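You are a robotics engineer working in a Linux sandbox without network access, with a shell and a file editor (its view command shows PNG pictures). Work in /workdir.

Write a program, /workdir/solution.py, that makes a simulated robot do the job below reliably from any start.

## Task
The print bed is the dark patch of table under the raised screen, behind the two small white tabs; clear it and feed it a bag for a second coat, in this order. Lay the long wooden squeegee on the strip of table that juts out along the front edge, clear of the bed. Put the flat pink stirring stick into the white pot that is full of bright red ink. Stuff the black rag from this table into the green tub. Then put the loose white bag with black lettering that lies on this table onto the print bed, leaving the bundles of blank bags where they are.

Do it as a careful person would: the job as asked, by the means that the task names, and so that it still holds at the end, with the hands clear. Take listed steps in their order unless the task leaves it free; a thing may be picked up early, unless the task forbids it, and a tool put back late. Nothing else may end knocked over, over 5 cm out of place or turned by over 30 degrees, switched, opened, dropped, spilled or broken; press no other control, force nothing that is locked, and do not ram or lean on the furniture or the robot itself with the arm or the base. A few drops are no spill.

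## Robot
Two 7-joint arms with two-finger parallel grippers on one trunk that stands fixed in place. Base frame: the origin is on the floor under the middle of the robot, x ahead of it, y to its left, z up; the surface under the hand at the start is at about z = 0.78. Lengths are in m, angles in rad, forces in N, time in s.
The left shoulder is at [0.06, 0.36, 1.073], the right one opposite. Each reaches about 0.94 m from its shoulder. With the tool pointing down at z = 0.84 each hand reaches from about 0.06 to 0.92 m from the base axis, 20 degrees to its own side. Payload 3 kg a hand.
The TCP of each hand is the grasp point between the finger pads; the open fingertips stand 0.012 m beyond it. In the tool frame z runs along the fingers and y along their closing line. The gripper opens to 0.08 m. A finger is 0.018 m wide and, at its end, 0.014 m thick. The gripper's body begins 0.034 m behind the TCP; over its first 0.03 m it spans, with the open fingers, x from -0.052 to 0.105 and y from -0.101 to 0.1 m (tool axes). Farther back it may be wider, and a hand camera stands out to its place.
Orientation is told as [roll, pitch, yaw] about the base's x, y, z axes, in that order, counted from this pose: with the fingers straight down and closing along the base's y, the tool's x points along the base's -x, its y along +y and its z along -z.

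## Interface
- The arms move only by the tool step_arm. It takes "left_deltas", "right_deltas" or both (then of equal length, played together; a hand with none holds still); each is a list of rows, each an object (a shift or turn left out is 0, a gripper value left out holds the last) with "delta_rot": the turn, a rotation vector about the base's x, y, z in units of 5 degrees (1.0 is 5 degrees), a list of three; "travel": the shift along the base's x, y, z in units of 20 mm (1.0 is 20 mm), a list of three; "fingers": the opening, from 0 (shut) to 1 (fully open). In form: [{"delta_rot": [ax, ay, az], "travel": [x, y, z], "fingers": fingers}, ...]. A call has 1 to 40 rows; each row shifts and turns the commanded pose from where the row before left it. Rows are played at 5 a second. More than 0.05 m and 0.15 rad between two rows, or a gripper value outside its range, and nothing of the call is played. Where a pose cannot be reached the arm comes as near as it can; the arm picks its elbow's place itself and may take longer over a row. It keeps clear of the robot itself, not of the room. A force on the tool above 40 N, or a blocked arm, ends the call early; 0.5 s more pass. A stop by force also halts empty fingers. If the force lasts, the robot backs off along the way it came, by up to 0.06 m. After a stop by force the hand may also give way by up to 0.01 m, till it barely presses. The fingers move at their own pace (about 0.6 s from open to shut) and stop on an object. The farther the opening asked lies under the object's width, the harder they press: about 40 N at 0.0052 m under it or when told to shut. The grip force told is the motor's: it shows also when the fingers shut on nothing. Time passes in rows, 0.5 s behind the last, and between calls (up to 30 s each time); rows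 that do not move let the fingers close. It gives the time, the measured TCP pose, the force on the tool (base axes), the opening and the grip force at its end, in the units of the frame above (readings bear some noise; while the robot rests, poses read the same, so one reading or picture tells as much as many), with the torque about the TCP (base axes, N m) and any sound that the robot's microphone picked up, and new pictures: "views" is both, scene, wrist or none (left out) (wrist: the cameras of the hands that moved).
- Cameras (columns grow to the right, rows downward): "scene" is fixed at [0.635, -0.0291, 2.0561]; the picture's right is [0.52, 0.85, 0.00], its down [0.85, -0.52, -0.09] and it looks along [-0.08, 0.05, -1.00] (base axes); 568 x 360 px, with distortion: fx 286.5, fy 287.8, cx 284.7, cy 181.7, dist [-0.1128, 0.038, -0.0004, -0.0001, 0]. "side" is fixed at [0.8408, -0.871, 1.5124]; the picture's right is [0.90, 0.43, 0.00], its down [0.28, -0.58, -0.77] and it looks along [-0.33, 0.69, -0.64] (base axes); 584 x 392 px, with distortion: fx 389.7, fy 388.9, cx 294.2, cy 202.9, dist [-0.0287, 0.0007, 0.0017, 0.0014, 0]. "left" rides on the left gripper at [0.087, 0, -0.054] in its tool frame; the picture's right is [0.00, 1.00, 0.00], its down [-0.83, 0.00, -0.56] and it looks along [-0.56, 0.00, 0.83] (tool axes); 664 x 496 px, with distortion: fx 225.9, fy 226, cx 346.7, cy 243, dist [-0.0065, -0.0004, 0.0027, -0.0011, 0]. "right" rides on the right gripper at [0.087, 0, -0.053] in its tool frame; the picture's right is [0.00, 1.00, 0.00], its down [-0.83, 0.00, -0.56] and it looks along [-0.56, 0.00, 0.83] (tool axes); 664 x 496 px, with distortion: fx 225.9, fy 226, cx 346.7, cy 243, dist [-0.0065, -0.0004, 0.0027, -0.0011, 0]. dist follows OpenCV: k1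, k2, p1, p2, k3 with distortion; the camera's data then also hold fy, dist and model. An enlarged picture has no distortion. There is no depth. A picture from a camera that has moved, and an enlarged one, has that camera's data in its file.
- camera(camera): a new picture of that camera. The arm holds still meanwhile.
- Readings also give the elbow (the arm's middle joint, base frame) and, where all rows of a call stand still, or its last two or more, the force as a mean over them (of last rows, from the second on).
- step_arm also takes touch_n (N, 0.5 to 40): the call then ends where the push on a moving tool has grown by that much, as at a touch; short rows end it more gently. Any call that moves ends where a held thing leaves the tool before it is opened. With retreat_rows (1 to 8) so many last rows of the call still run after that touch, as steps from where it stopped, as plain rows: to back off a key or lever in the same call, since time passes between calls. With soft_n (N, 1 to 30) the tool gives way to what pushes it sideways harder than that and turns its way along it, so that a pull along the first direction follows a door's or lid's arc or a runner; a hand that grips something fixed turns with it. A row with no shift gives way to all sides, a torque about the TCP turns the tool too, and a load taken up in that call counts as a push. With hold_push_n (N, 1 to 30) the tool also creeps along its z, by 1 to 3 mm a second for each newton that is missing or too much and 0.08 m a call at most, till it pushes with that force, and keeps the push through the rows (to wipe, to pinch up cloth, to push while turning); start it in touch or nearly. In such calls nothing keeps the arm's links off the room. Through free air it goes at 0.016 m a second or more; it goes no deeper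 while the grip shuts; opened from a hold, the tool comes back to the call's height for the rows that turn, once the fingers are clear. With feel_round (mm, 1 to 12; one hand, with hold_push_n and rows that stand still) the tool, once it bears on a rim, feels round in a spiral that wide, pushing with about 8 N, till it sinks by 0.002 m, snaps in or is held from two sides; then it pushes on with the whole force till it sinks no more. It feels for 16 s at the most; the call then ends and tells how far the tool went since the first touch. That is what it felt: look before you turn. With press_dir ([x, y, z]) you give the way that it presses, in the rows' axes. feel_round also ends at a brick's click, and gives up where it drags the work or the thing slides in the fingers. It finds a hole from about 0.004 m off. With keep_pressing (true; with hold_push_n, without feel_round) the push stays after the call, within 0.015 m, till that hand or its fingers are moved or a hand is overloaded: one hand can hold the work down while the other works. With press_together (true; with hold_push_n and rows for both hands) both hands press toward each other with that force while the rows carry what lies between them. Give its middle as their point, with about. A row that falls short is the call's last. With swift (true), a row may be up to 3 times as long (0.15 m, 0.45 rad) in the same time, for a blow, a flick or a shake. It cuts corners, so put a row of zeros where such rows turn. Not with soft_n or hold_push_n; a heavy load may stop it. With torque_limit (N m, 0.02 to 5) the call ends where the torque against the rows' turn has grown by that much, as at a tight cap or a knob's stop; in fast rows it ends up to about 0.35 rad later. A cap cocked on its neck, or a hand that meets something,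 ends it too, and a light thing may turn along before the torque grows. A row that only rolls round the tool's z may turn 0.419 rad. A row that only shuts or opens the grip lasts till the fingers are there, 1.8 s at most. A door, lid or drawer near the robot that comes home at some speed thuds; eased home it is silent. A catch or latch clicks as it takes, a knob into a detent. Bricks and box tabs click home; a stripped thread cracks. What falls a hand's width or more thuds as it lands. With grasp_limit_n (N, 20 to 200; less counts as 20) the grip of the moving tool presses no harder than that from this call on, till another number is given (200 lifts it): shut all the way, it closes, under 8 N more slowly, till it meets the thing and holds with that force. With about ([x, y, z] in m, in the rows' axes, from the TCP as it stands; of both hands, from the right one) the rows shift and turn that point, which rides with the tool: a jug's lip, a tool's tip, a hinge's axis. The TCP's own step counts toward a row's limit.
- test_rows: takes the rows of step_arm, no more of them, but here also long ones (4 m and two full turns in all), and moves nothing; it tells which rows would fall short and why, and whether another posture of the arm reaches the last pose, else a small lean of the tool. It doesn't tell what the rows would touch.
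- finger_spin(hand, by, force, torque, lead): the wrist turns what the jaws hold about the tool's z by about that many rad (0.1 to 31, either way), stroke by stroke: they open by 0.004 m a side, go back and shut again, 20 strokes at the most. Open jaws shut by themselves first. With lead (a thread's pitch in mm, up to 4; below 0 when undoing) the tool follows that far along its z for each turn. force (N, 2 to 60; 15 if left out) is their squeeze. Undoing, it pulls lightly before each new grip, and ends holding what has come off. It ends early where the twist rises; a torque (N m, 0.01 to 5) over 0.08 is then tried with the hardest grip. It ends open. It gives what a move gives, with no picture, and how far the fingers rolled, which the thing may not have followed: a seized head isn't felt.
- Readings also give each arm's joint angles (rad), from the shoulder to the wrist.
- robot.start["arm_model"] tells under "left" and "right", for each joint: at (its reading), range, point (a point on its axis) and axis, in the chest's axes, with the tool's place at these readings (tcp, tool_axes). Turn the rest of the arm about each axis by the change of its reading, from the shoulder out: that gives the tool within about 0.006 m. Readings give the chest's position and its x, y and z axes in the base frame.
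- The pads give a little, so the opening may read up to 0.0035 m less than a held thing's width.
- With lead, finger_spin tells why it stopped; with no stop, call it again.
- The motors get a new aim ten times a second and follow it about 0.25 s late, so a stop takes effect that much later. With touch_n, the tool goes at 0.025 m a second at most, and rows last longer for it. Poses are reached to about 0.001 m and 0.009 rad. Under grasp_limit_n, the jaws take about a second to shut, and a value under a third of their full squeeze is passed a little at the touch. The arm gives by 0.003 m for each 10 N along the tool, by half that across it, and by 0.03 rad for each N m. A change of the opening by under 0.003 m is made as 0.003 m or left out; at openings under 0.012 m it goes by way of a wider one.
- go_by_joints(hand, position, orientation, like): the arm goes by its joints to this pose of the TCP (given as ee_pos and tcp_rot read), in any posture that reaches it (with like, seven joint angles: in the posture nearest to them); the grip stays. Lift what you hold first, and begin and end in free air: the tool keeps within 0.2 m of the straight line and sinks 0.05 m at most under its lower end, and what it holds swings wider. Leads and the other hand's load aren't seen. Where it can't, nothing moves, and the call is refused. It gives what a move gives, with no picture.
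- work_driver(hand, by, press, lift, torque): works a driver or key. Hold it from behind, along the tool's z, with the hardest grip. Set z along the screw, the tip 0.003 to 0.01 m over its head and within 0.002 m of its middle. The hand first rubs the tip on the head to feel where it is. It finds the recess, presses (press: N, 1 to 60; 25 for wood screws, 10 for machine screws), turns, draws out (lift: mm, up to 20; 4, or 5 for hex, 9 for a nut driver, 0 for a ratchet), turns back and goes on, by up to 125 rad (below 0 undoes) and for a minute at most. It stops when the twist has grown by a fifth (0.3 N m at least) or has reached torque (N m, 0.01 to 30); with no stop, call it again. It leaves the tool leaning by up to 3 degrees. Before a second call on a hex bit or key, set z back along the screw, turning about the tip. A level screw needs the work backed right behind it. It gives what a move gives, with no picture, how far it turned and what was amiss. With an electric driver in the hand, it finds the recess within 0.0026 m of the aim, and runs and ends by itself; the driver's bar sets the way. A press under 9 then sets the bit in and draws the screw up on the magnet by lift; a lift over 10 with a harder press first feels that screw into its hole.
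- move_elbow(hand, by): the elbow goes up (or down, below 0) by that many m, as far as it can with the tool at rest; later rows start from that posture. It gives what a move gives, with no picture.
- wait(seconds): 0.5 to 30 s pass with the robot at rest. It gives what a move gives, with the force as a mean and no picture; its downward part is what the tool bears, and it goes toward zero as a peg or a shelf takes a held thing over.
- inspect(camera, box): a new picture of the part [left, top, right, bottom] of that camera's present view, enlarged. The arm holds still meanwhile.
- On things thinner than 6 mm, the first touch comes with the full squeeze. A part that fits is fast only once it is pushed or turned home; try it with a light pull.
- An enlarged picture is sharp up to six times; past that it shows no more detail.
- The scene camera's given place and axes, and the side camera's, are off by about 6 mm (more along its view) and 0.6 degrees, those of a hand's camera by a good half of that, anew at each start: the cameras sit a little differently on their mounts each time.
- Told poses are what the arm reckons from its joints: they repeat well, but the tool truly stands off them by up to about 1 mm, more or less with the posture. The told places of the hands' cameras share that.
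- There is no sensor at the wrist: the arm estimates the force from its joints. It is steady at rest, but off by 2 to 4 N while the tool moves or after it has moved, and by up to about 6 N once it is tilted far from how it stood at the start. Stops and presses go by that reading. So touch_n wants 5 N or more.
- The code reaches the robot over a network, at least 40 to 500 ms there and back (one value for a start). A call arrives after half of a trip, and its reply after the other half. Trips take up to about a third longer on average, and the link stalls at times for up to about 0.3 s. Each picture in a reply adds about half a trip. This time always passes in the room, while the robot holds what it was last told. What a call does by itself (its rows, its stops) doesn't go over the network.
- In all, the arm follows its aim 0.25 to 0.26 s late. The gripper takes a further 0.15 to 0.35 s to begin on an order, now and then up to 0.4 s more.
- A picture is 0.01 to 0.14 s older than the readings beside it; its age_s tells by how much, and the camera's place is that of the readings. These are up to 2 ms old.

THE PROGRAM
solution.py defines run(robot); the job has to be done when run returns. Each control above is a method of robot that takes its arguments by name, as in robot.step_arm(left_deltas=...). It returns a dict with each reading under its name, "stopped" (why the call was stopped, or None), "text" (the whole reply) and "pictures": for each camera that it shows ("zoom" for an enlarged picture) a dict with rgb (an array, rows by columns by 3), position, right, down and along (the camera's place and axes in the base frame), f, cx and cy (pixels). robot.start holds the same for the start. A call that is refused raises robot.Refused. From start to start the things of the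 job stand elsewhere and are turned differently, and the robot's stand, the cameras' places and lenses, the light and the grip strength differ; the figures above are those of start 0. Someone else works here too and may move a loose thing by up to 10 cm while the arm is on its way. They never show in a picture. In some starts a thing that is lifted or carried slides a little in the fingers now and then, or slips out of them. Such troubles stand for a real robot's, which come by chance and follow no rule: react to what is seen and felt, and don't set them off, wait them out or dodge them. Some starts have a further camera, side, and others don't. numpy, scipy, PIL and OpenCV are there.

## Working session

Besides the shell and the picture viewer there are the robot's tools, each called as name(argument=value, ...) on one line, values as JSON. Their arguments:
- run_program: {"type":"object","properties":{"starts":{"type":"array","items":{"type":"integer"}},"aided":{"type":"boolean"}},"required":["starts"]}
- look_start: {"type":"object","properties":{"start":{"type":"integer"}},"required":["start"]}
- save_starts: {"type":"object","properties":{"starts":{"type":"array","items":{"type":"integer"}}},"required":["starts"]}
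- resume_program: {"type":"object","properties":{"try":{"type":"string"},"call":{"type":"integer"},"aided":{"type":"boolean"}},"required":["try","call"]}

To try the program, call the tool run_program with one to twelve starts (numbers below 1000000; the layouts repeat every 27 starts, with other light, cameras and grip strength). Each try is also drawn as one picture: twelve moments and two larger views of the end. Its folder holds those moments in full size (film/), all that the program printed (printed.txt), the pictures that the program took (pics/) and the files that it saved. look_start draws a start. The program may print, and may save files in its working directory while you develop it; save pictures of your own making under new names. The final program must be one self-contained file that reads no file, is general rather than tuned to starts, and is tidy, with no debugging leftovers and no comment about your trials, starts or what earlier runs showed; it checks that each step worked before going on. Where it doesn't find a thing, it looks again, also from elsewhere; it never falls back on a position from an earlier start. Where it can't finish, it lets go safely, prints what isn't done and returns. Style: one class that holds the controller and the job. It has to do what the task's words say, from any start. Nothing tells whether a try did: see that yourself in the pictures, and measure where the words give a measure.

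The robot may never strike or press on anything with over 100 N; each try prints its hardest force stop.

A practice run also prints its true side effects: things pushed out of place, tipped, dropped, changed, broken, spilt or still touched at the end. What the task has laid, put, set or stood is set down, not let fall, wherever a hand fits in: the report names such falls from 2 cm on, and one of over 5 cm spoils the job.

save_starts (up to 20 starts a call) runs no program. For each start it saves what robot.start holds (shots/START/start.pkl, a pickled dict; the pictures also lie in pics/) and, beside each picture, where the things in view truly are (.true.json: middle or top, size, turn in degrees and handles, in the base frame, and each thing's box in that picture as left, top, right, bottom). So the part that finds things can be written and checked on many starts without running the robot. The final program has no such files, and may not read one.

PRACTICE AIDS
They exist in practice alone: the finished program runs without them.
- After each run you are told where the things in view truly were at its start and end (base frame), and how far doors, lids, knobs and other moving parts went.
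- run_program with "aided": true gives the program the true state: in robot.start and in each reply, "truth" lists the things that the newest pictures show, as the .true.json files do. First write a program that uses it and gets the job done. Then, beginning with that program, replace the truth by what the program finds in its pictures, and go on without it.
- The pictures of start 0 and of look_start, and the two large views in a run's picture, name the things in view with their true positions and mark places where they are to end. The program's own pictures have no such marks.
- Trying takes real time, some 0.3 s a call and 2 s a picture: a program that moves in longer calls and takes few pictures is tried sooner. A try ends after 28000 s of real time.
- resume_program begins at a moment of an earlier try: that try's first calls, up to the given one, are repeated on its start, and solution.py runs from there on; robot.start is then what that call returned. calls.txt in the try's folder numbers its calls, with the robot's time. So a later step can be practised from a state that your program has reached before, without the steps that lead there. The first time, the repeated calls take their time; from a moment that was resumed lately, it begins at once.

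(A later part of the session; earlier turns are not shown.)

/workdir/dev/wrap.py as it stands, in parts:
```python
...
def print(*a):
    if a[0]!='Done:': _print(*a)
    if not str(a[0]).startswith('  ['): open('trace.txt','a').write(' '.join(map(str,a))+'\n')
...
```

```bash
cd /workdir; ls runs/037_start200 runs/037_start200/film; md5sum solution.py; python3 - <<'E'
import numpy as np
# start: squeegee(x,y,yaw), strip(x,y), stick(x,y,z), pot(x,y), pot0, rag(x,y), tub(x,y), bag(x,y), bed(x,y)
D={200:((.316,-.227,-90),(.325,-.545),(.418,-.017,.854),(.431,-.029),(.432,-.029),(.43,-.502),(.423,-.492),(.741,-.09),(.742,-.093)),
201:((.337,-.559,-92),(.325,-.645),(.303,-.104,.854),(.317,-.093),(.317,-.093),(.257,-.306),(.264,-.312),(.747,-.191),(.742,-.193)),
202:((.366,-.551,-87),(.375,-.595),(.309,-.054,.854),(.324,-.045),(.324,-.045),(.486,-.281),(.484,-.281),(.799,-.14),(.792,-.143)),
203:((.387,-.714,90),(.375,-.545),(.344,-.015,.854),(.361,-.007),(.361,-.007),(.362,-.331),(.364,-.316),(.797,-.094),(.792,-.093)),
204:((.323,.028,-90),(.325,-.445),(.436,.071,.855),(.455,.075),(.454,.075),(.345,-.221),(.347,-.222),(.752,0),(.742,.007)),
205:((.367,-.283,90),(.375,-.595),(.365,-.002,.854),(.381,-.011),(.381,-.011),(.388,-.651),(.389,-.657),(.799,-.158),(.792,-.143)),
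206:((.285,-.246,-89),(.325,-.645),(.322,.02,.854),(.336,.01),(.334,.011),(.457,-.412),(.453,-.406),(.749,-.188),(.742,-.193)),
207:((.333,-.757,90),(.325,-.595),(.309,-.15,.854),(.324,-.138),(.324,-.138),(.424,-.417),(.42,-.413),(.741,-.146),(.742,-.143)),
208:((.367,-.279,90),(.375,-.595),(.469,-.054,.854),(.485,-.044),(.485,-.044),(.391,-.597),(.391,-.6),(.796,-.152),(.792,-.143)),
209:((.277,-.63,91),(.325,-.545),(.275,.043,.854),(.287,.057),(.287,.057),(.3,-.315),(.307,-.31),(.739,-.094),(.742,-.093)),
210:((.338,-.744,-89),(.325,-.545),(.302,-.095,.855),(.316,-.081),(.316,-.081),(.268,-.45),(.276,-.449),(.754,-.095),(.742,-.093)),
211:((.334,-.36,-91),(.325,-.445),(.299,.193,.854),(.31,.207),(.31,.207),(.426,-.083),(.426,-.089),(.742,.006),(.742,.007))}
d=lambda a,b: np.hypot(a[0]-b[0],a[1]-b[1])
for s,(q,st,k,p,p0,r,t,b,bed) in D.items():
    a=np.radians(q[2]); c=np.array([(i*.1475,j*.041) for i in(-1,1) for j in(-1,1)])@np.array([[np.cos(a),np.sin(a)],[-np.sin(a),np.cos(a)]])+q[:2]-np.array(st)
    print(s,'squeegee margin in strip %.3f | stick-pot %.3f | pot moved %.3f | rag-tub %.3f | bag-bed %.3f'%(min((.12-abs(c[:,0])).min(),(.695-abs(c[:,1])).min()),d(k,p),d(p,p0),d(r,t),d(b,bed)))
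E
```

```text
runs/037_start200:
calls.txt
film
film.png
pics
printed.txt
solution.py

runs/037_start200/film:
00_0s.png
01_16s.png
02_49s.png
03_67s.png
04_85s.png
05_103s.png
06_128s.png
07_158s.png
08_196s.png
09_254s.png
10_298s.png
11_321s.png
63223e2b1961ab7923cead34c12e4e1d  solution.py
200 squeegee margin in strip 0.070 | stick-pot 0.018 | pot moved 0.001 | rag-tub 0.012 | bag-bed 0.003
201 squeegee margin in strip 0.062 | stick-pot 0.018 | pot moved 0.000 | rag-tub 0.009 | bag-bed 0.005
202 squeegee margin in strip 0.062 | stick-pot 0.017 | pot moved 0.000 | rag-tub 0.002 | bag-bed 0.008
203 squeegee margin in strip 0.067 | stick-pot 0.019 | pot moved 0.000 | rag-tub 0.015 | bag-bed 0.005
204 squeegee margin in strip 0.074 | stick-pot 0.019 | pot moved 0.001 | rag-tub 0.002 | bag-bed 0.012
205 squeegee margin in strip 0.071 | stick-pot 0.018 | pot moved 0.000 | rag-tub 0.006 | bag-bed 0.017
206 squeegee margin in strip 0.036 | stick-pot 0.017 | pot moved 0.002 | rag-tub 0.007 | bag-bed 0.009
207 squeegee margin in strip 0.071 | stick-pot 0.019 | pot moved 0.000 | rag-tub 0.006 | bag-bed 0.003
208 squeegee margin in strip 0.071 | stick-pot 0.019 | pot moved 0.000 | rag-tub 0.003 | bag-bed 0.010
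209 squeegee margin in strip 0.028 | stick-pot 0.018 | pot moved 0.000 | rag-tub 0.009 | bag-bed 0.003
210 squeegee margin in strip 0.063 | stick-pot 0.020 | pot moved 0.000 | rag-tub 0.008 | bag-bed 0.012
211 squeegee margin in strip 0.067 | stick-pot 0.018 | pot moved 0.000 | rag-tub 0.006 | bag-bed 0.001
```

View /workdir/runs/037_start211/film.png

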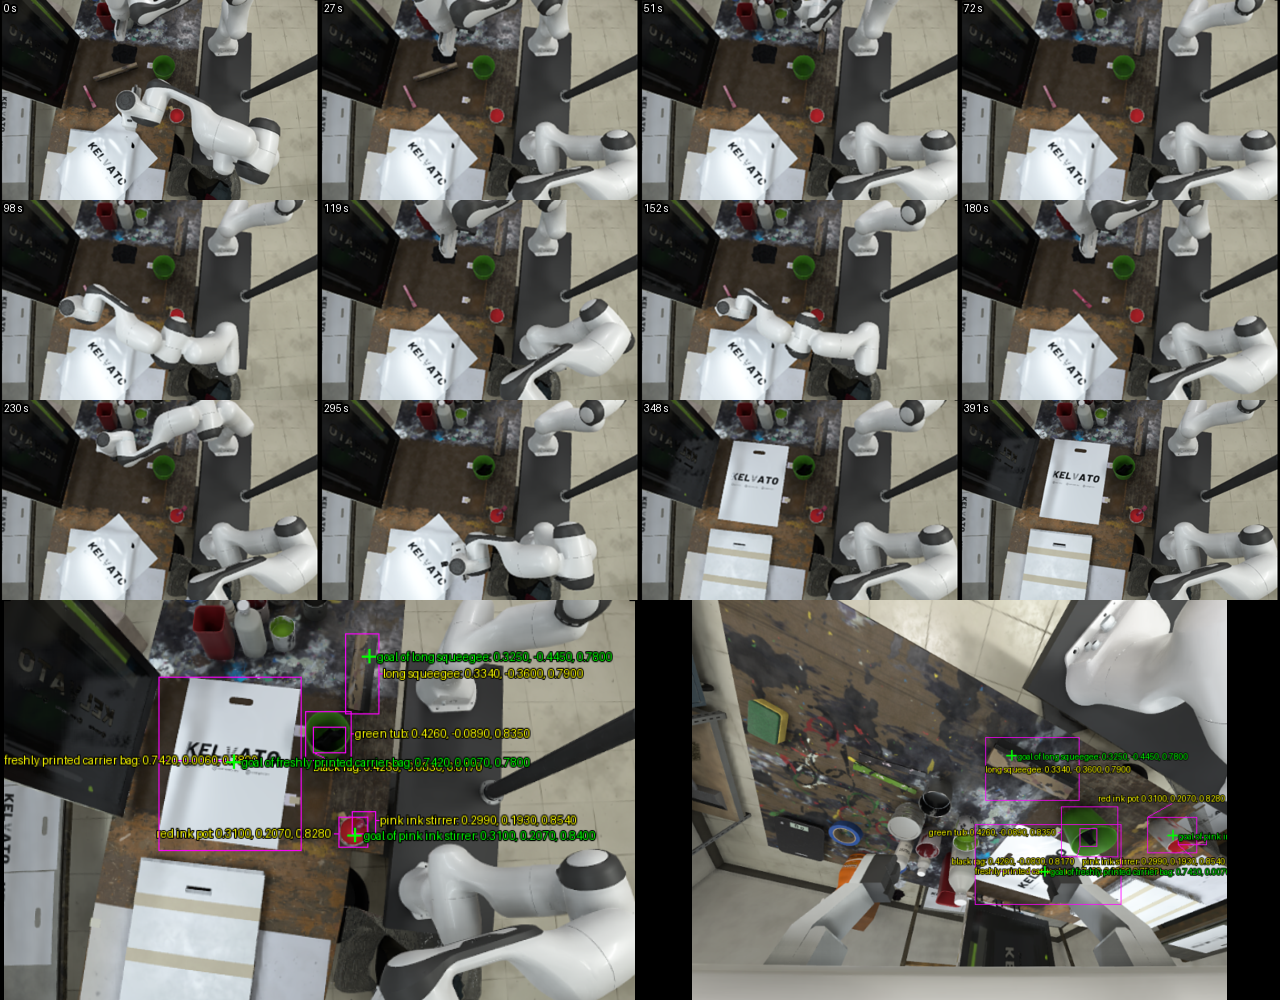

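View /workdir/runs/037_start206/film.png

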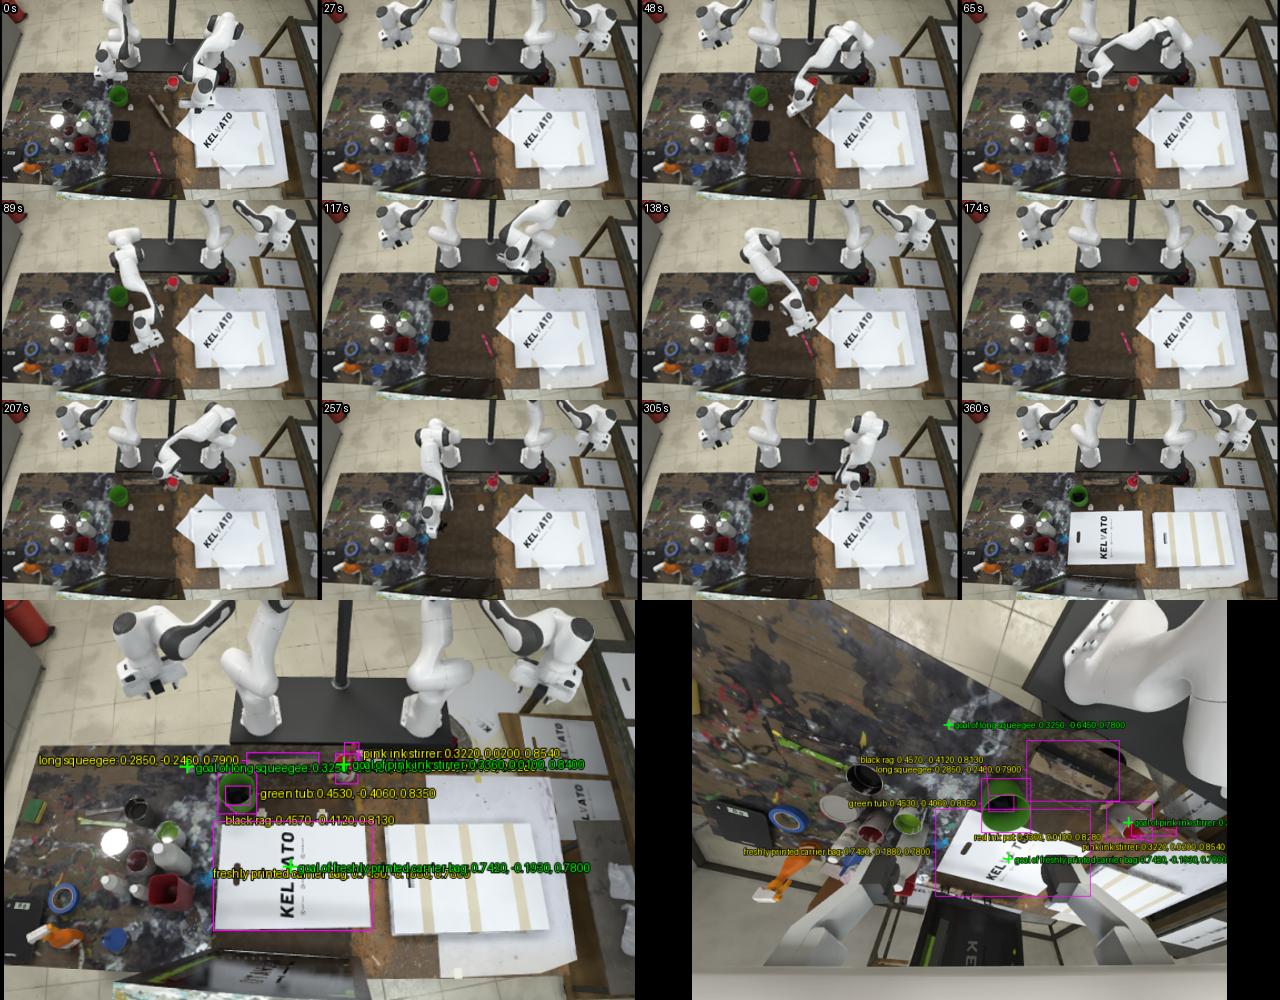

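View /workdir/runs/037_start200/film.png

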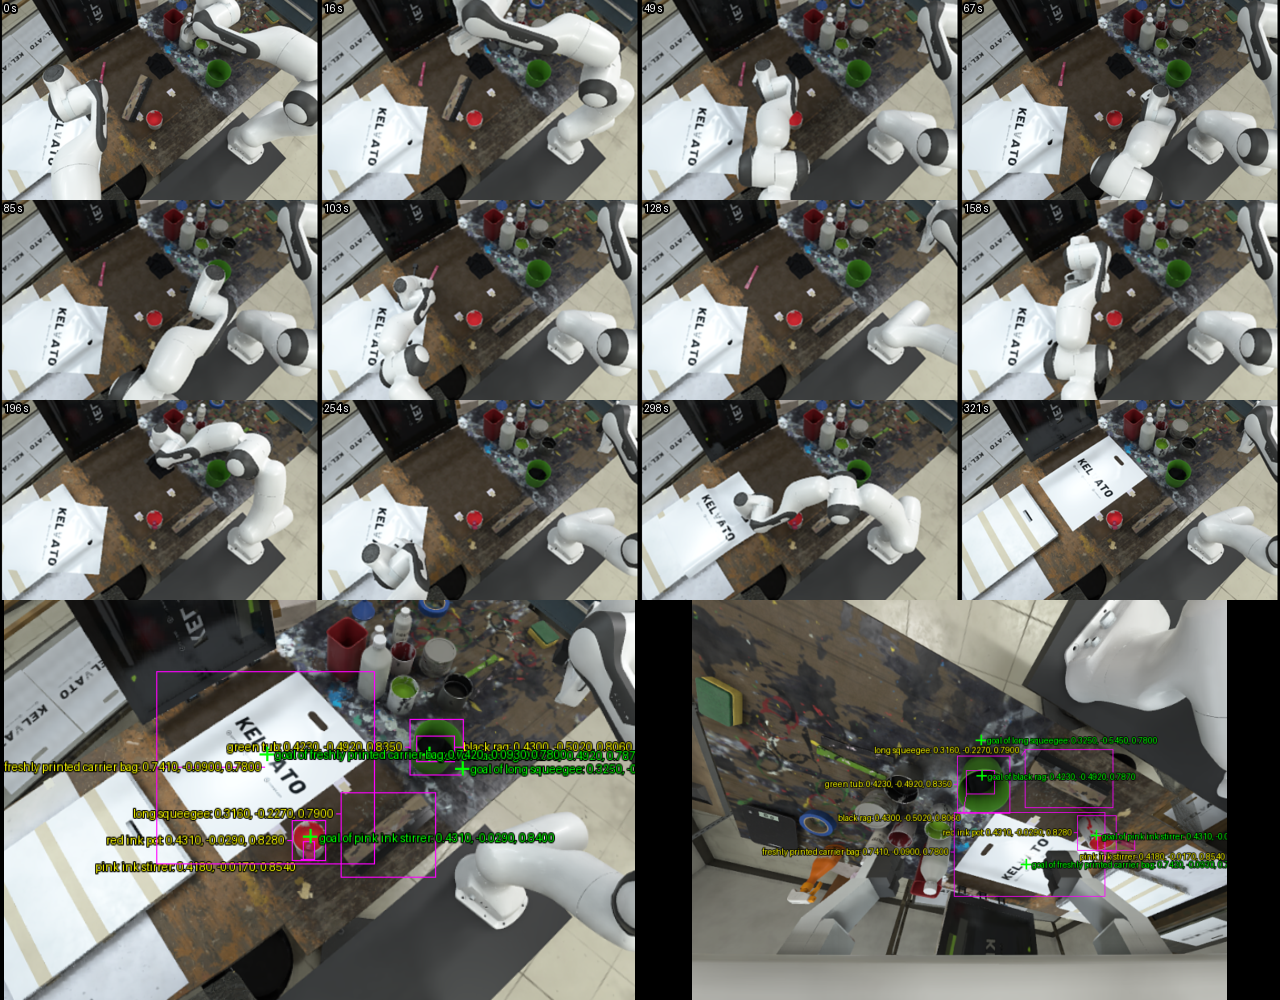

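run_program(starts=[212,213,214,215,216,217,218,219], aided=false)

```text
start 212: the program ran to its end; ended at 255 s after 117 calls; force stops 0; side effects: none; picture: runs/038_start212/film.png
truly, at the start (base frame, m): long squeegee middle [0.7, -0.054, 0.821], turned 162.0 degrees; table front strip top [0.375, -0.645, 0.78], turned -90.0 degrees; pink ink stirrer middle [0.793, -0.208, 0.783], turned -25.0 degrees; red ink pot middle [0.295, -0.056, 0.828], turned 111.0 degrees; black rag middle [0.759, -0.382, 0.789], its own corners [[0.691, -0.434, 0.78], [0.823, -0.439, 0.78], [0.83, -0.317, 0.78], [0.678, -0.318, 0.784]], 72% lying open; green tub middle [0.374, -0.331, 0.835], turned -65.0 degrees; freshly printed carrier bag middle [0.763, 0.363, 0.812], its own corners [[0.792, 0.705, 0.819], [0.441, 0.28, 0.78], [0.731, 0.03, 0.78], [1.083, 0.445, 0.782]], 100% lying open; print bed top [0.792, -0.193, 0.78], turned -90.0 degrees
truly, at the end (base frame, m): long squeegee middle [0.391, -0.731, 0.79], turned -91.0 degrees; table front strip top [0.375, -0.645, 0.78], turned -90.0 degrees; pink ink stirrer middle [0.28, -0.067, 0.854], turned 31.0 degrees; red ink pot middle [0.295, -0.056, 0.828], turned 111.0 degrees; black rag middle [0.371, -0.327, 0.805], its own corners [[0.389, -0.299, 0.784], [0.327, -0.323, 0.784], [0.42, -0.331, 0.784], [0.399, -0.311, 0.787]], 26% lying open; green tub middle [0.374, -0.331, 0.835], turned -65.0 degrees; freshly printed carrier bag middle [0.808, -0.189, 0.78], its own corners [[0.603, 0.087, 0.78], [0.616, -0.473, 0.78], [1.013, -0.465, 0.78], [1.003, 0.095, 0.78]], 100% lying open; print bed top [0.792, -0.193, 0.78], turned -90.0 degrees
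truly, parts that move: printing screen turns from 0 (shut) to 100 (open) degrees: 100 at the start, 100 to 100 on the way, 100 at the end
Done: finding the things
Done: laying the squeegee on the front strip
Done: putting the stick into the red ink
Done: stuffing the rag into the green tub
Done: putting the bag onto the print bed
Done: checking that all has stayed in place

start 213: the program ran to its end; ended at 253 s after 117 calls; force stops 0; side effects: none; picture: runs/038_start213/film.png
truly, at the start (base frame, m): long squeegee middle [0.532, -0.229, 0.821], turned -3.0 degrees; table front strip top [0.325, -0.645, 0.78], turned -90.0 degrees; pink ink stirrer middle [0.933, -0.186, 0.783], turned 47.0 degrees; red ink pot middle [0.379, 0.05, 0.828], turned 82.0 degrees; black rag middle [0.709, -0.382, 0.789], its own corners [[0.641, -0.434, 0.78], [0.773, -0.439, 0.78], [0.78, -0.317, 0.78], [0.628, -0.318, 0.784]], 72% lying open; green tub middle [0.377, -0.467, 0.835], turned 163.0 degrees; freshly printed carrier bag middle [0.713, 0.363, 0.812], its own corners [[0.742, 0.705, 0.819], [0.391, 0.28, 0.78], [0.681, 0.03, 0.78], [1.033, 0.445, 0.782]], 100% lying open; print bed top [0.742, -0.193, 0.78], turned -90.0 degrees; lid middle [0.727, -0.616, 1.008], turned 4.0 degrees; large thinner bottle middle [0.727, -0.616, 0.896], turned 4.0 degrees; green ink pot middle [0.625, -0.65, 0.828], turned -50.0 degrees
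truly, at the end (base frame, m): long squeegee middle [0.316, -0.2, 0.79], turned -90.0 degrees; table front strip top [0.325, -0.645, 0.78], turned -90.0 degrees; pink ink stirrer middle [0.363, 0.041, 0.854], turned 30.0 degrees; red ink pot middle [0.379, 0.05, 0.828], turned 82.0 degrees; black rag middle [0.37, -0.466, 0.816], its own corners [[0.318, -0.474, 0.82], [0.336, -0.495, 0.785], [0.424, -0.488, 0.784], [0.418, -0.46, 0.784]], 23% lying open; green tub middle [0.377, -0.467, 0.835], turned 163.0 degrees; freshly printed carrier bag middle [0.744, -0.193, 0.781], its own corners [[0.536, 0.081, 0.78], [0.556, -0.479, 0.78], [0.949, -0.468, 0.785], [0.936, 0.092, 0.78]], 100% lying open; print bed top [0.742, -0.193, 0.78], turned -90.0 degrees
truly, parts that move: printing screen turns from 0 (shut) to 100 (open) degrees: 100 at the start, 100 to 100 on the way, 100 at the end
Done: finding the things
Done: laying the squeegee on the front strip
Done: putting the stick into the red ink
Done: stuffing the rag into the green tub
Done: putting the bag onto the print bed
Done: checking that all has stayed in place

start 214: the program ran to its end; ended at 329 s after 143 calls; force stops 0; side effects: none; picture: runs/038_start214/film.png
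truly, at the start (base frame, m): long squeegee middle [0.581, 0.129, 0.821], turned -23.0 degrees; table front strip top [0.325, -0.345, 0.78], turned -90.0 degrees; pink ink stirrer middle [0.916, 0.244, 0.783], turned 13.0 degrees; red ink pot middle [0.285, 0.146, 0.828], turned 7.0 degrees; black rag middle [0.709, -0.082, 0.789], its own corners [[0.641, -0.134, 0.78], [0.773, -0.139, 0.78], [0.78, -0.017, 0.78], [0.628, -0.018, 0.784]], 72% lying open; green tub middle [0.394, -0.098, 0.835], turned -88.0 degrees; freshly printed carrier bag middle [0.713, 0.663, 0.812], its own corners [[0.742, 1.005, 0.819], [0.391, 0.58, 0.78], [0.681, 0.33, 0.78], [1.033, 0.745, 0.782]], 100% lying open; print bed top [0.742, 0.107, 0.78], turned -90.0 degrees
truly, at the end (base frame, m): long squeegee middle [0.295, -0.466, 0.79], turned -90.0 degrees; table front strip top [0.325, -0.345, 0.78], turned -90.0 degrees; pink ink stirrer middle [0.271, 0.155, 0.854], turned 149.0 degrees; red ink pot middle [0.285, 0.146, 0.828], turned 7.0 degrees; black rag middle [0.39, -0.098, 0.812], its own corners [[0.352, -0.133, 0.788], [0.405, -0.115, 0.784], [0.441, -0.07, 0.784], [0.379, -0.052, 0.785]], 23% lying open; green tub middle [0.394, -0.098, 0.835], turned -88.0 degrees; freshly printed carrier bag middle [0.743, 0.102, 0.78], its own corners [[0.537, 0.378, 0.78], [0.55, -0.182, 0.78], [0.948, -0.174, 0.78], [0.937, 0.386, 0.78]], 100% lying open; print bed top [0.742, 0.107, 0.78], turned -90.0 degrees
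truly, parts that move: printing screen turns from 0 (shut) to 100 (open) degrees: 100 at the start, 100 to 100 on the way, 100 at the end
Done: finding the things
Done: laying the squeegee on the front strip
putting the stick into the red ink: what the left hand held has slipped out of it
Done: putting the stick into the red ink
Done: stuffing the rag into the green tub
Done: putting the bag onto the print bed
Done: checking that all has stayed in place

start 215: the program ran to its end; ended at 230 s after 110 calls; force stops 0; side effects: none; picture: runs/038_start215/film.png
truly, at the start (base frame, m): long squeegee middle [0.637, -0.094, 0.822], turned -88.0 degrees; table front strip top [0.425, -0.595, 0.78], turned -90.0 degrees; pink ink stirrer middle [0.887, -0.157, 0.783], turned -36.0 degrees; red ink pot middle [0.518, -0.069, 0.828], turned 32.0 degrees; black rag middle [0.809, -0.332, 0.789], its own corners [[0.741, -0.384, 0.78], [0.873, -0.389, 0.78], [0.88, -0.267, 0.78], [0.728, -0.268, 0.784]], 72% lying open; green tub middle [0.479, -0.533, 0.835], turned -45.0 degrees; freshly printed carrier bag middle [0.813, 0.413, 0.812], its own corners [[0.842, 0.755, 0.819], [0.491, 0.33, 0.78], [0.781, 0.08, 0.78], [1.133, 0.495, 0.782]], 100% lying open; print bed top [0.842, -0.143, 0.78], turned -90.0 degrees
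truly, at the end (base frame, m): long squeegee middle [0.422, -0.277, 0.79], turned -90.0 degrees; table front strip top [0.425, -0.595, 0.78], turned -90.0 degrees; pink ink stirrer middle [0.5, -0.074, 0.854], turned 16.0 degrees; red ink pot middle [0.518, -0.069, 0.828], turned 32.0 degrees; black rag middle [0.477, -0.527, 0.816], its own corners [[0.447, -0.491, 0.788], [0.448, -0.541, 0.787], [0.535, -0.529, 0.784], [0.513, -0.502, 0.784]], 26% lying open; green tub middle [0.479, -0.533, 0.835], turned -45.0 degrees; freshly printed carrier bag middle [0.852, -0.145, 0.781], its own corners [[0.648, 0.132, 0.78], [0.656, -0.419, 0.78], [1.056, -0.423, 0.78], [1.048, 0.137, 0.78]], 100% lying open; print bed top [0.842, -0.143, 0.78], turned -90.0 degrees
truly, parts that move: printing screen turns from 0 (shut) to 100 (open) degrees: 100 at the start, 100 to 100 on the way, 100 at the end
Done: finding the things
Done: laying the squeegee on the front strip
Done: putting the stick into the red ink
Done: stuffing the rag into the green tub
Done: putting the bag onto the print bed
Done: checking that all has stayed in place

start 216: the program ran to its end; ended at 372 s after 141 calls; force stops 0; side effects: none; picture: runs/038_start216/film.png
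truly, at the start (base frame, m): long squeegee middle [0.552, -0.03, 0.822], turned -64.0 degrees; table front strip top [0.325, -0.545, 0.78], turned -90.0 degrees; pink ink stirrer middle [0.858, -0.181, 0.783], turned 2.0 degrees; red ink pot middle [0.319, -0.066, 0.828], turned -12.0 degrees; black rag middle [0.709, -0.282, 0.789], its own corners [[0.641, -0.334, 0.78], [0.773, -0.339, 0.78], [0.78, -0.217, 0.78], [0.628, -0.218, 0.784]], 72% lying open; green tub middle [0.449, -0.369, 0.835], turned -146.0 degrees; freshly printed carrier bag middle [0.713, 0.463, 0.812], its own corners [[0.742, 0.805, 0.819], [0.391, 0.38, 0.78], [0.681, 0.13, 0.78], [1.033, 0.545, 0.782]], 100% lying open; print bed top [0.742, -0.093, 0.78], turned -90.0 degrees; lid middle [0.727, -0.516, 1.008], turned 4.0 degrees; large thinner bottle middle [0.727, -0.516, 0.896], turned 4.0 degrees; green ink pot middle [0.625, -0.55, 0.828], turned -50.0 degrees; red tool tin middle [0.85, -0.503, 0.865], turned -85.0 degrees
truly, at the end (base frame, m): long squeegee middle [0.28, -0.496, 0.79], turned -91.0 degrees; table front strip top [0.325, -0.545, 0.78], turned -90.0 degrees; pink ink stirrer middle [0.301, -0.074, 0.854], turned 20.0 degrees; red ink pot middle [0.318, -0.067, 0.828], turned -11.0 degrees; black rag middle [0.45, -0.379, 0.815], its own corners [[0.437, -0.401, 0.784], [0.448, -0.423, 0.784], [0.486, -0.361, 0.784], [0.458, -0.326, 0.784]], 24% lying open; green tub middle [0.449, -0.369, 0.835], turned -146.0 degrees; freshly printed carrier bag middle [0.757, -0.095, 0.78], its own corners [[0.562, 0.189, 0.78], [0.553, -0.371, 0.785], [0.951, -0.379, 0.78], [0.962, 0.181, 0.78]], 100% lying open; print bed top [0.742, -0.093, 0.78], turned -90.0 degrees
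truly, parts that move: printing screen turns from 0 (shut) to 100 (open) degrees: 100 at the start, 100 to 100 on the way, 100 at the end
Done: finding the things
laying the squeegee on the front strip: what the right hand held has slipped out of it
laying the squeegee on the front strip: what the right hand held has slipped out of it
Done: laying the squeegee on the front strip
Done: putting the stick into the red ink
Done: stuffing the rag into the green tub
Done: putting the bag onto the print bed
Done: checking that all has stayed in place

start 217: the program ran to its end; ended at 396 s after 180 calls; force stops 0; side effects: none; picture: runs/038_start217/film.png
truly, at the start (base frame, m): long squeegee middle [0.561, -0.09, 0.822], turned -62.0 degrees; table front strip top [0.325, -0.595, 0.78], turned -90.0 degrees; pink ink stirrer middle [0.862, 0.014, 0.783], turned 150.0 degrees; red ink pot middle [0.299, -0.168, 0.828], turned 76.0 degrees; black rag middle [0.709, -0.332, 0.789], its own corners [[0.641, -0.384, 0.78], [0.773, -0.389, 0.78], [0.78, -0.267, 0.78], [0.628, -0.268, 0.784]], 72% lying open; green tub middle [0.447, -0.47, 0.835], turned 173.0 degrees; freshly printed carrier bag middle [0.713, 0.413, 0.812], its own corners [[0.742, 0.755, 0.819], [0.391, 0.33, 0.78], [0.681, 0.08, 0.78], [1.033, 0.495, 0.782]], 100% lying open; print bed top [0.742, -0.143, 0.78], turned -90.0 degrees; lid middle [0.727, -0.566, 1.008], turned 4.0 degrees; large thinner bottle middle [0.727, -0.566, 0.896], turned 4.0 degrees
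truly, at the end (base frame, m): long squeegee middle [0.348, -0.752, 0.79], turned -90.0 degrees; table front strip top [0.325, -0.595, 0.78], turned -90.0 degrees; pink ink stirrer middle [0.285, -0.178, 0.854], turned -149.0 degrees; red ink pot middle [0.299, -0.168, 0.828], turned 76.0 degrees; black rag middle [0.45, -0.472, 0.821], its own corners [[0.4, -0.439, 0.784], [0.431, -0.522, 0.784], [0.495, -0.472, 0.784], [0.493, -0.441, 0.784]], 23% lying open; green tub middle [0.447, -0.47, 0.835], turned 173.0 degrees; freshly printed carrier bag middle [0.765, -0.14, 0.781], its own corners [[0.565, 0.14, 0.78], [0.568, -0.42, 0.78], [0.963, -0.42, 0.78], [0.965, 0.14, 0.78]], 100% lying open; print bed top [0.742, -0.143, 0.78], turned -90.0 degrees
truly, parts that move: printing screen turns from 0 (shut) to 100 (open) degrees: 100 at the start, 100 to 100 on the way, 100 at the end
Done: finding the things
laying the squeegee on the front strip: what the right hand held has slipped out of it
Done: laying the squeegee on the front strip
putting the stick into the red ink: what the left hand held has slipped out of it
Done: putting the stick into the red ink
Done: stuffing the rag into the green tub
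Done: putting the bag onto the print bed
Done: checking that all has stayed in place

start 218: the program ran to its end; ended at 255 s after 122 calls; force stops 0; side effects: none; picture: runs/038_start218/film.png
truly, at the start (base frame, m): long squeegee middle [0.562, -0.016, 0.822], turned 122.0 degrees; table front strip top [0.325, -0.545, 0.78], turned -90.0 degrees; pink ink stirrer middle [0.768, -0.014, 0.783], turned 133.0 degrees; red ink pot middle [0.35, 0.064, 0.828], turned -167.0 degrees; black rag middle [0.709, -0.282, 0.789], its own corners [[0.64, -0.334, 0.78], [0.773, -0.339, 0.78], [0.78, -0.218, 0.78], [0.628, -0.218, 0.784]], 72% lying open; green tub middle [0.282, -0.442, 0.835], turned -163.0 degrees; freshly printed carrier bag middle [0.713, 0.463, 0.812], its own corners [[0.742, 0.805, 0.819], [0.391, 0.38, 0.78], [0.681, 0.13, 0.78], [1.033, 0.545, 0.782]], 100% lying open; print bed top [0.742, -0.093, 0.78], turned -90.0 degrees; lid middle [0.727, -0.516, 1.008], turned 4.0 degrees; large thinner bottle middle [0.727, -0.516, 0.896], turned 4.0 degrees
truly, at the end (base frame, m): long squeegee middle [0.321, -0.183, 0.79], turned 90.0 degrees; table front strip top [0.325, -0.545, 0.78], turned -90.0 degrees; pink ink stirrer middle [0.337, 0.051, 0.854], turned -135.0 degrees; red ink pot middle [0.349, 0.063, 0.828], turned -167.0 degrees; black rag middle [0.288, -0.437, 0.805], its own corners [[0.223, -0.438, 0.822], [0.312, -0.49, 0.795], [0.277, -0.455, 0.786], [0.246, -0.437, 0.784]], 25% lying open; green tub middle [0.282, -0.442, 0.835], turned -163.0 degrees; freshly printed carrier bag middle [0.765, -0.088, 0.78], its own corners [[0.574, 0.197, 0.78], [0.557, -0.362, 0.78], [0.957, -0.374,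 0.78], [0.973, 0.186, 0.78]], 100% lying open; print bed top [0.742, -0.093, 0.78], turned -90.0 degrees
truly, parts that move: printing screen turns from 0 (shut) to 100 (open) degrees: 100 at the start, 100 to 100 on the way, 100 at the end
Done: finding the things
Done: laying the squeegee on the front strip
Done: putting the stick into the red ink
Done: stuffing the rag into the green tub
Done: putting the bag onto the print bed
Done: checking that all has stayed in place

start 219: the program ran to its end; ended at 249 s after 115 calls; force stops 0; side effects: none; picture: runs/038_start219/film.png
truly, at the start (base frame, m): long squeegee middle [0.548, -0.029, 0.821], turned 92.0 degrees; table front strip top [0.325, -0.545, 0.78], turned -90.0 degrees; pink ink stirrer middle [0.789, -0.145, 0.783], turned 32.0 degrees; red ink pot middle [0.311, -0.124, 0.828], turned -179.0 degrees; black rag middle [0.709, -0.282, 0.789], its own corners [[0.641, -0.334, 0.78], [0.773, -0.339, 0.78], [0.78, -0.217, 0.78], [0.628, -0.218, 0.784]], 72% lying open; green tub middle [0.386, -0.498, 0.835], turned -36.0 degrees; freshly printed carrier bag middle [0.713, 0.463, 0.812], its own corners [[0.742, 0.805, 0.819], [0.391, 0.38, 0.78], [0.681, 0.13, 0.78], [1.033, 0.545, 0.782]], 100% lying open; print bed top [0.742, -0.093, 0.78], turned -90.0 degrees; lid middle [0.727, -0.516, 1.008], turned 4.0 degrees; large thinner bottle middle [0.727, -0.516, 0.896], turned 4.0 degrees; green ink pot middle [0.625, -0.55, 0.828], turned -50.0 degrees; black ink pot middle [0.53, -0.695, 0.823], turned 30.0 degrees
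truly, at the end (base frame, m): long squeegee middle [0.339, -0.787, 0.79], turned 90.0 degrees; table front strip top [0.325, -0.545, 0.78], turned -90.0 degrees; pink ink stirrer middle [0.296, -0.134, 0.854], turned 32.0 degrees; red ink pot middle [0.311, -0.124, 0.828], turned -178.0 degrees; black rag middle [0.38, -0.496, 0.809], its own corners [[0.329, -0.505, 0.813], [0.355, -0.516, 0.784], [0.405, -0.497, 0.784], [0.404, -0.449, 0.788]], 30% lying open; green tub middle [0.386, -0.498, 0.835], turned -36.0 degrees; freshly printed carrier bag middle [0.761, -0.099, 0.78], its own corners [[0.569, 0.186, 0.78], [0.555, -0.374, 0.78], [0.954, -0.384, 0.78], [0.969, 0.176, 0.78]], 100% lying open; print bed top [0.742, -0.093, 0.78], turned -90.0 degrees
truly, parts that move: right wing screw turns from 0 (shut) to 180 (open) degrees: -0 at the start, -0 to -0 on the way, -0 at the end; printing screen turns from 0 (shut) to 100 (open) degrees: 100 at the start, 100 to 100 on the way, 100 at the end
Done: finding the things
Done: laying the squeegee on the front strip
Done: putting the stick into the red ink
Done: stuffing the rag into the green tub
Done: putting the bag onto the print bed
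Done: checking that all has stayed in place
```

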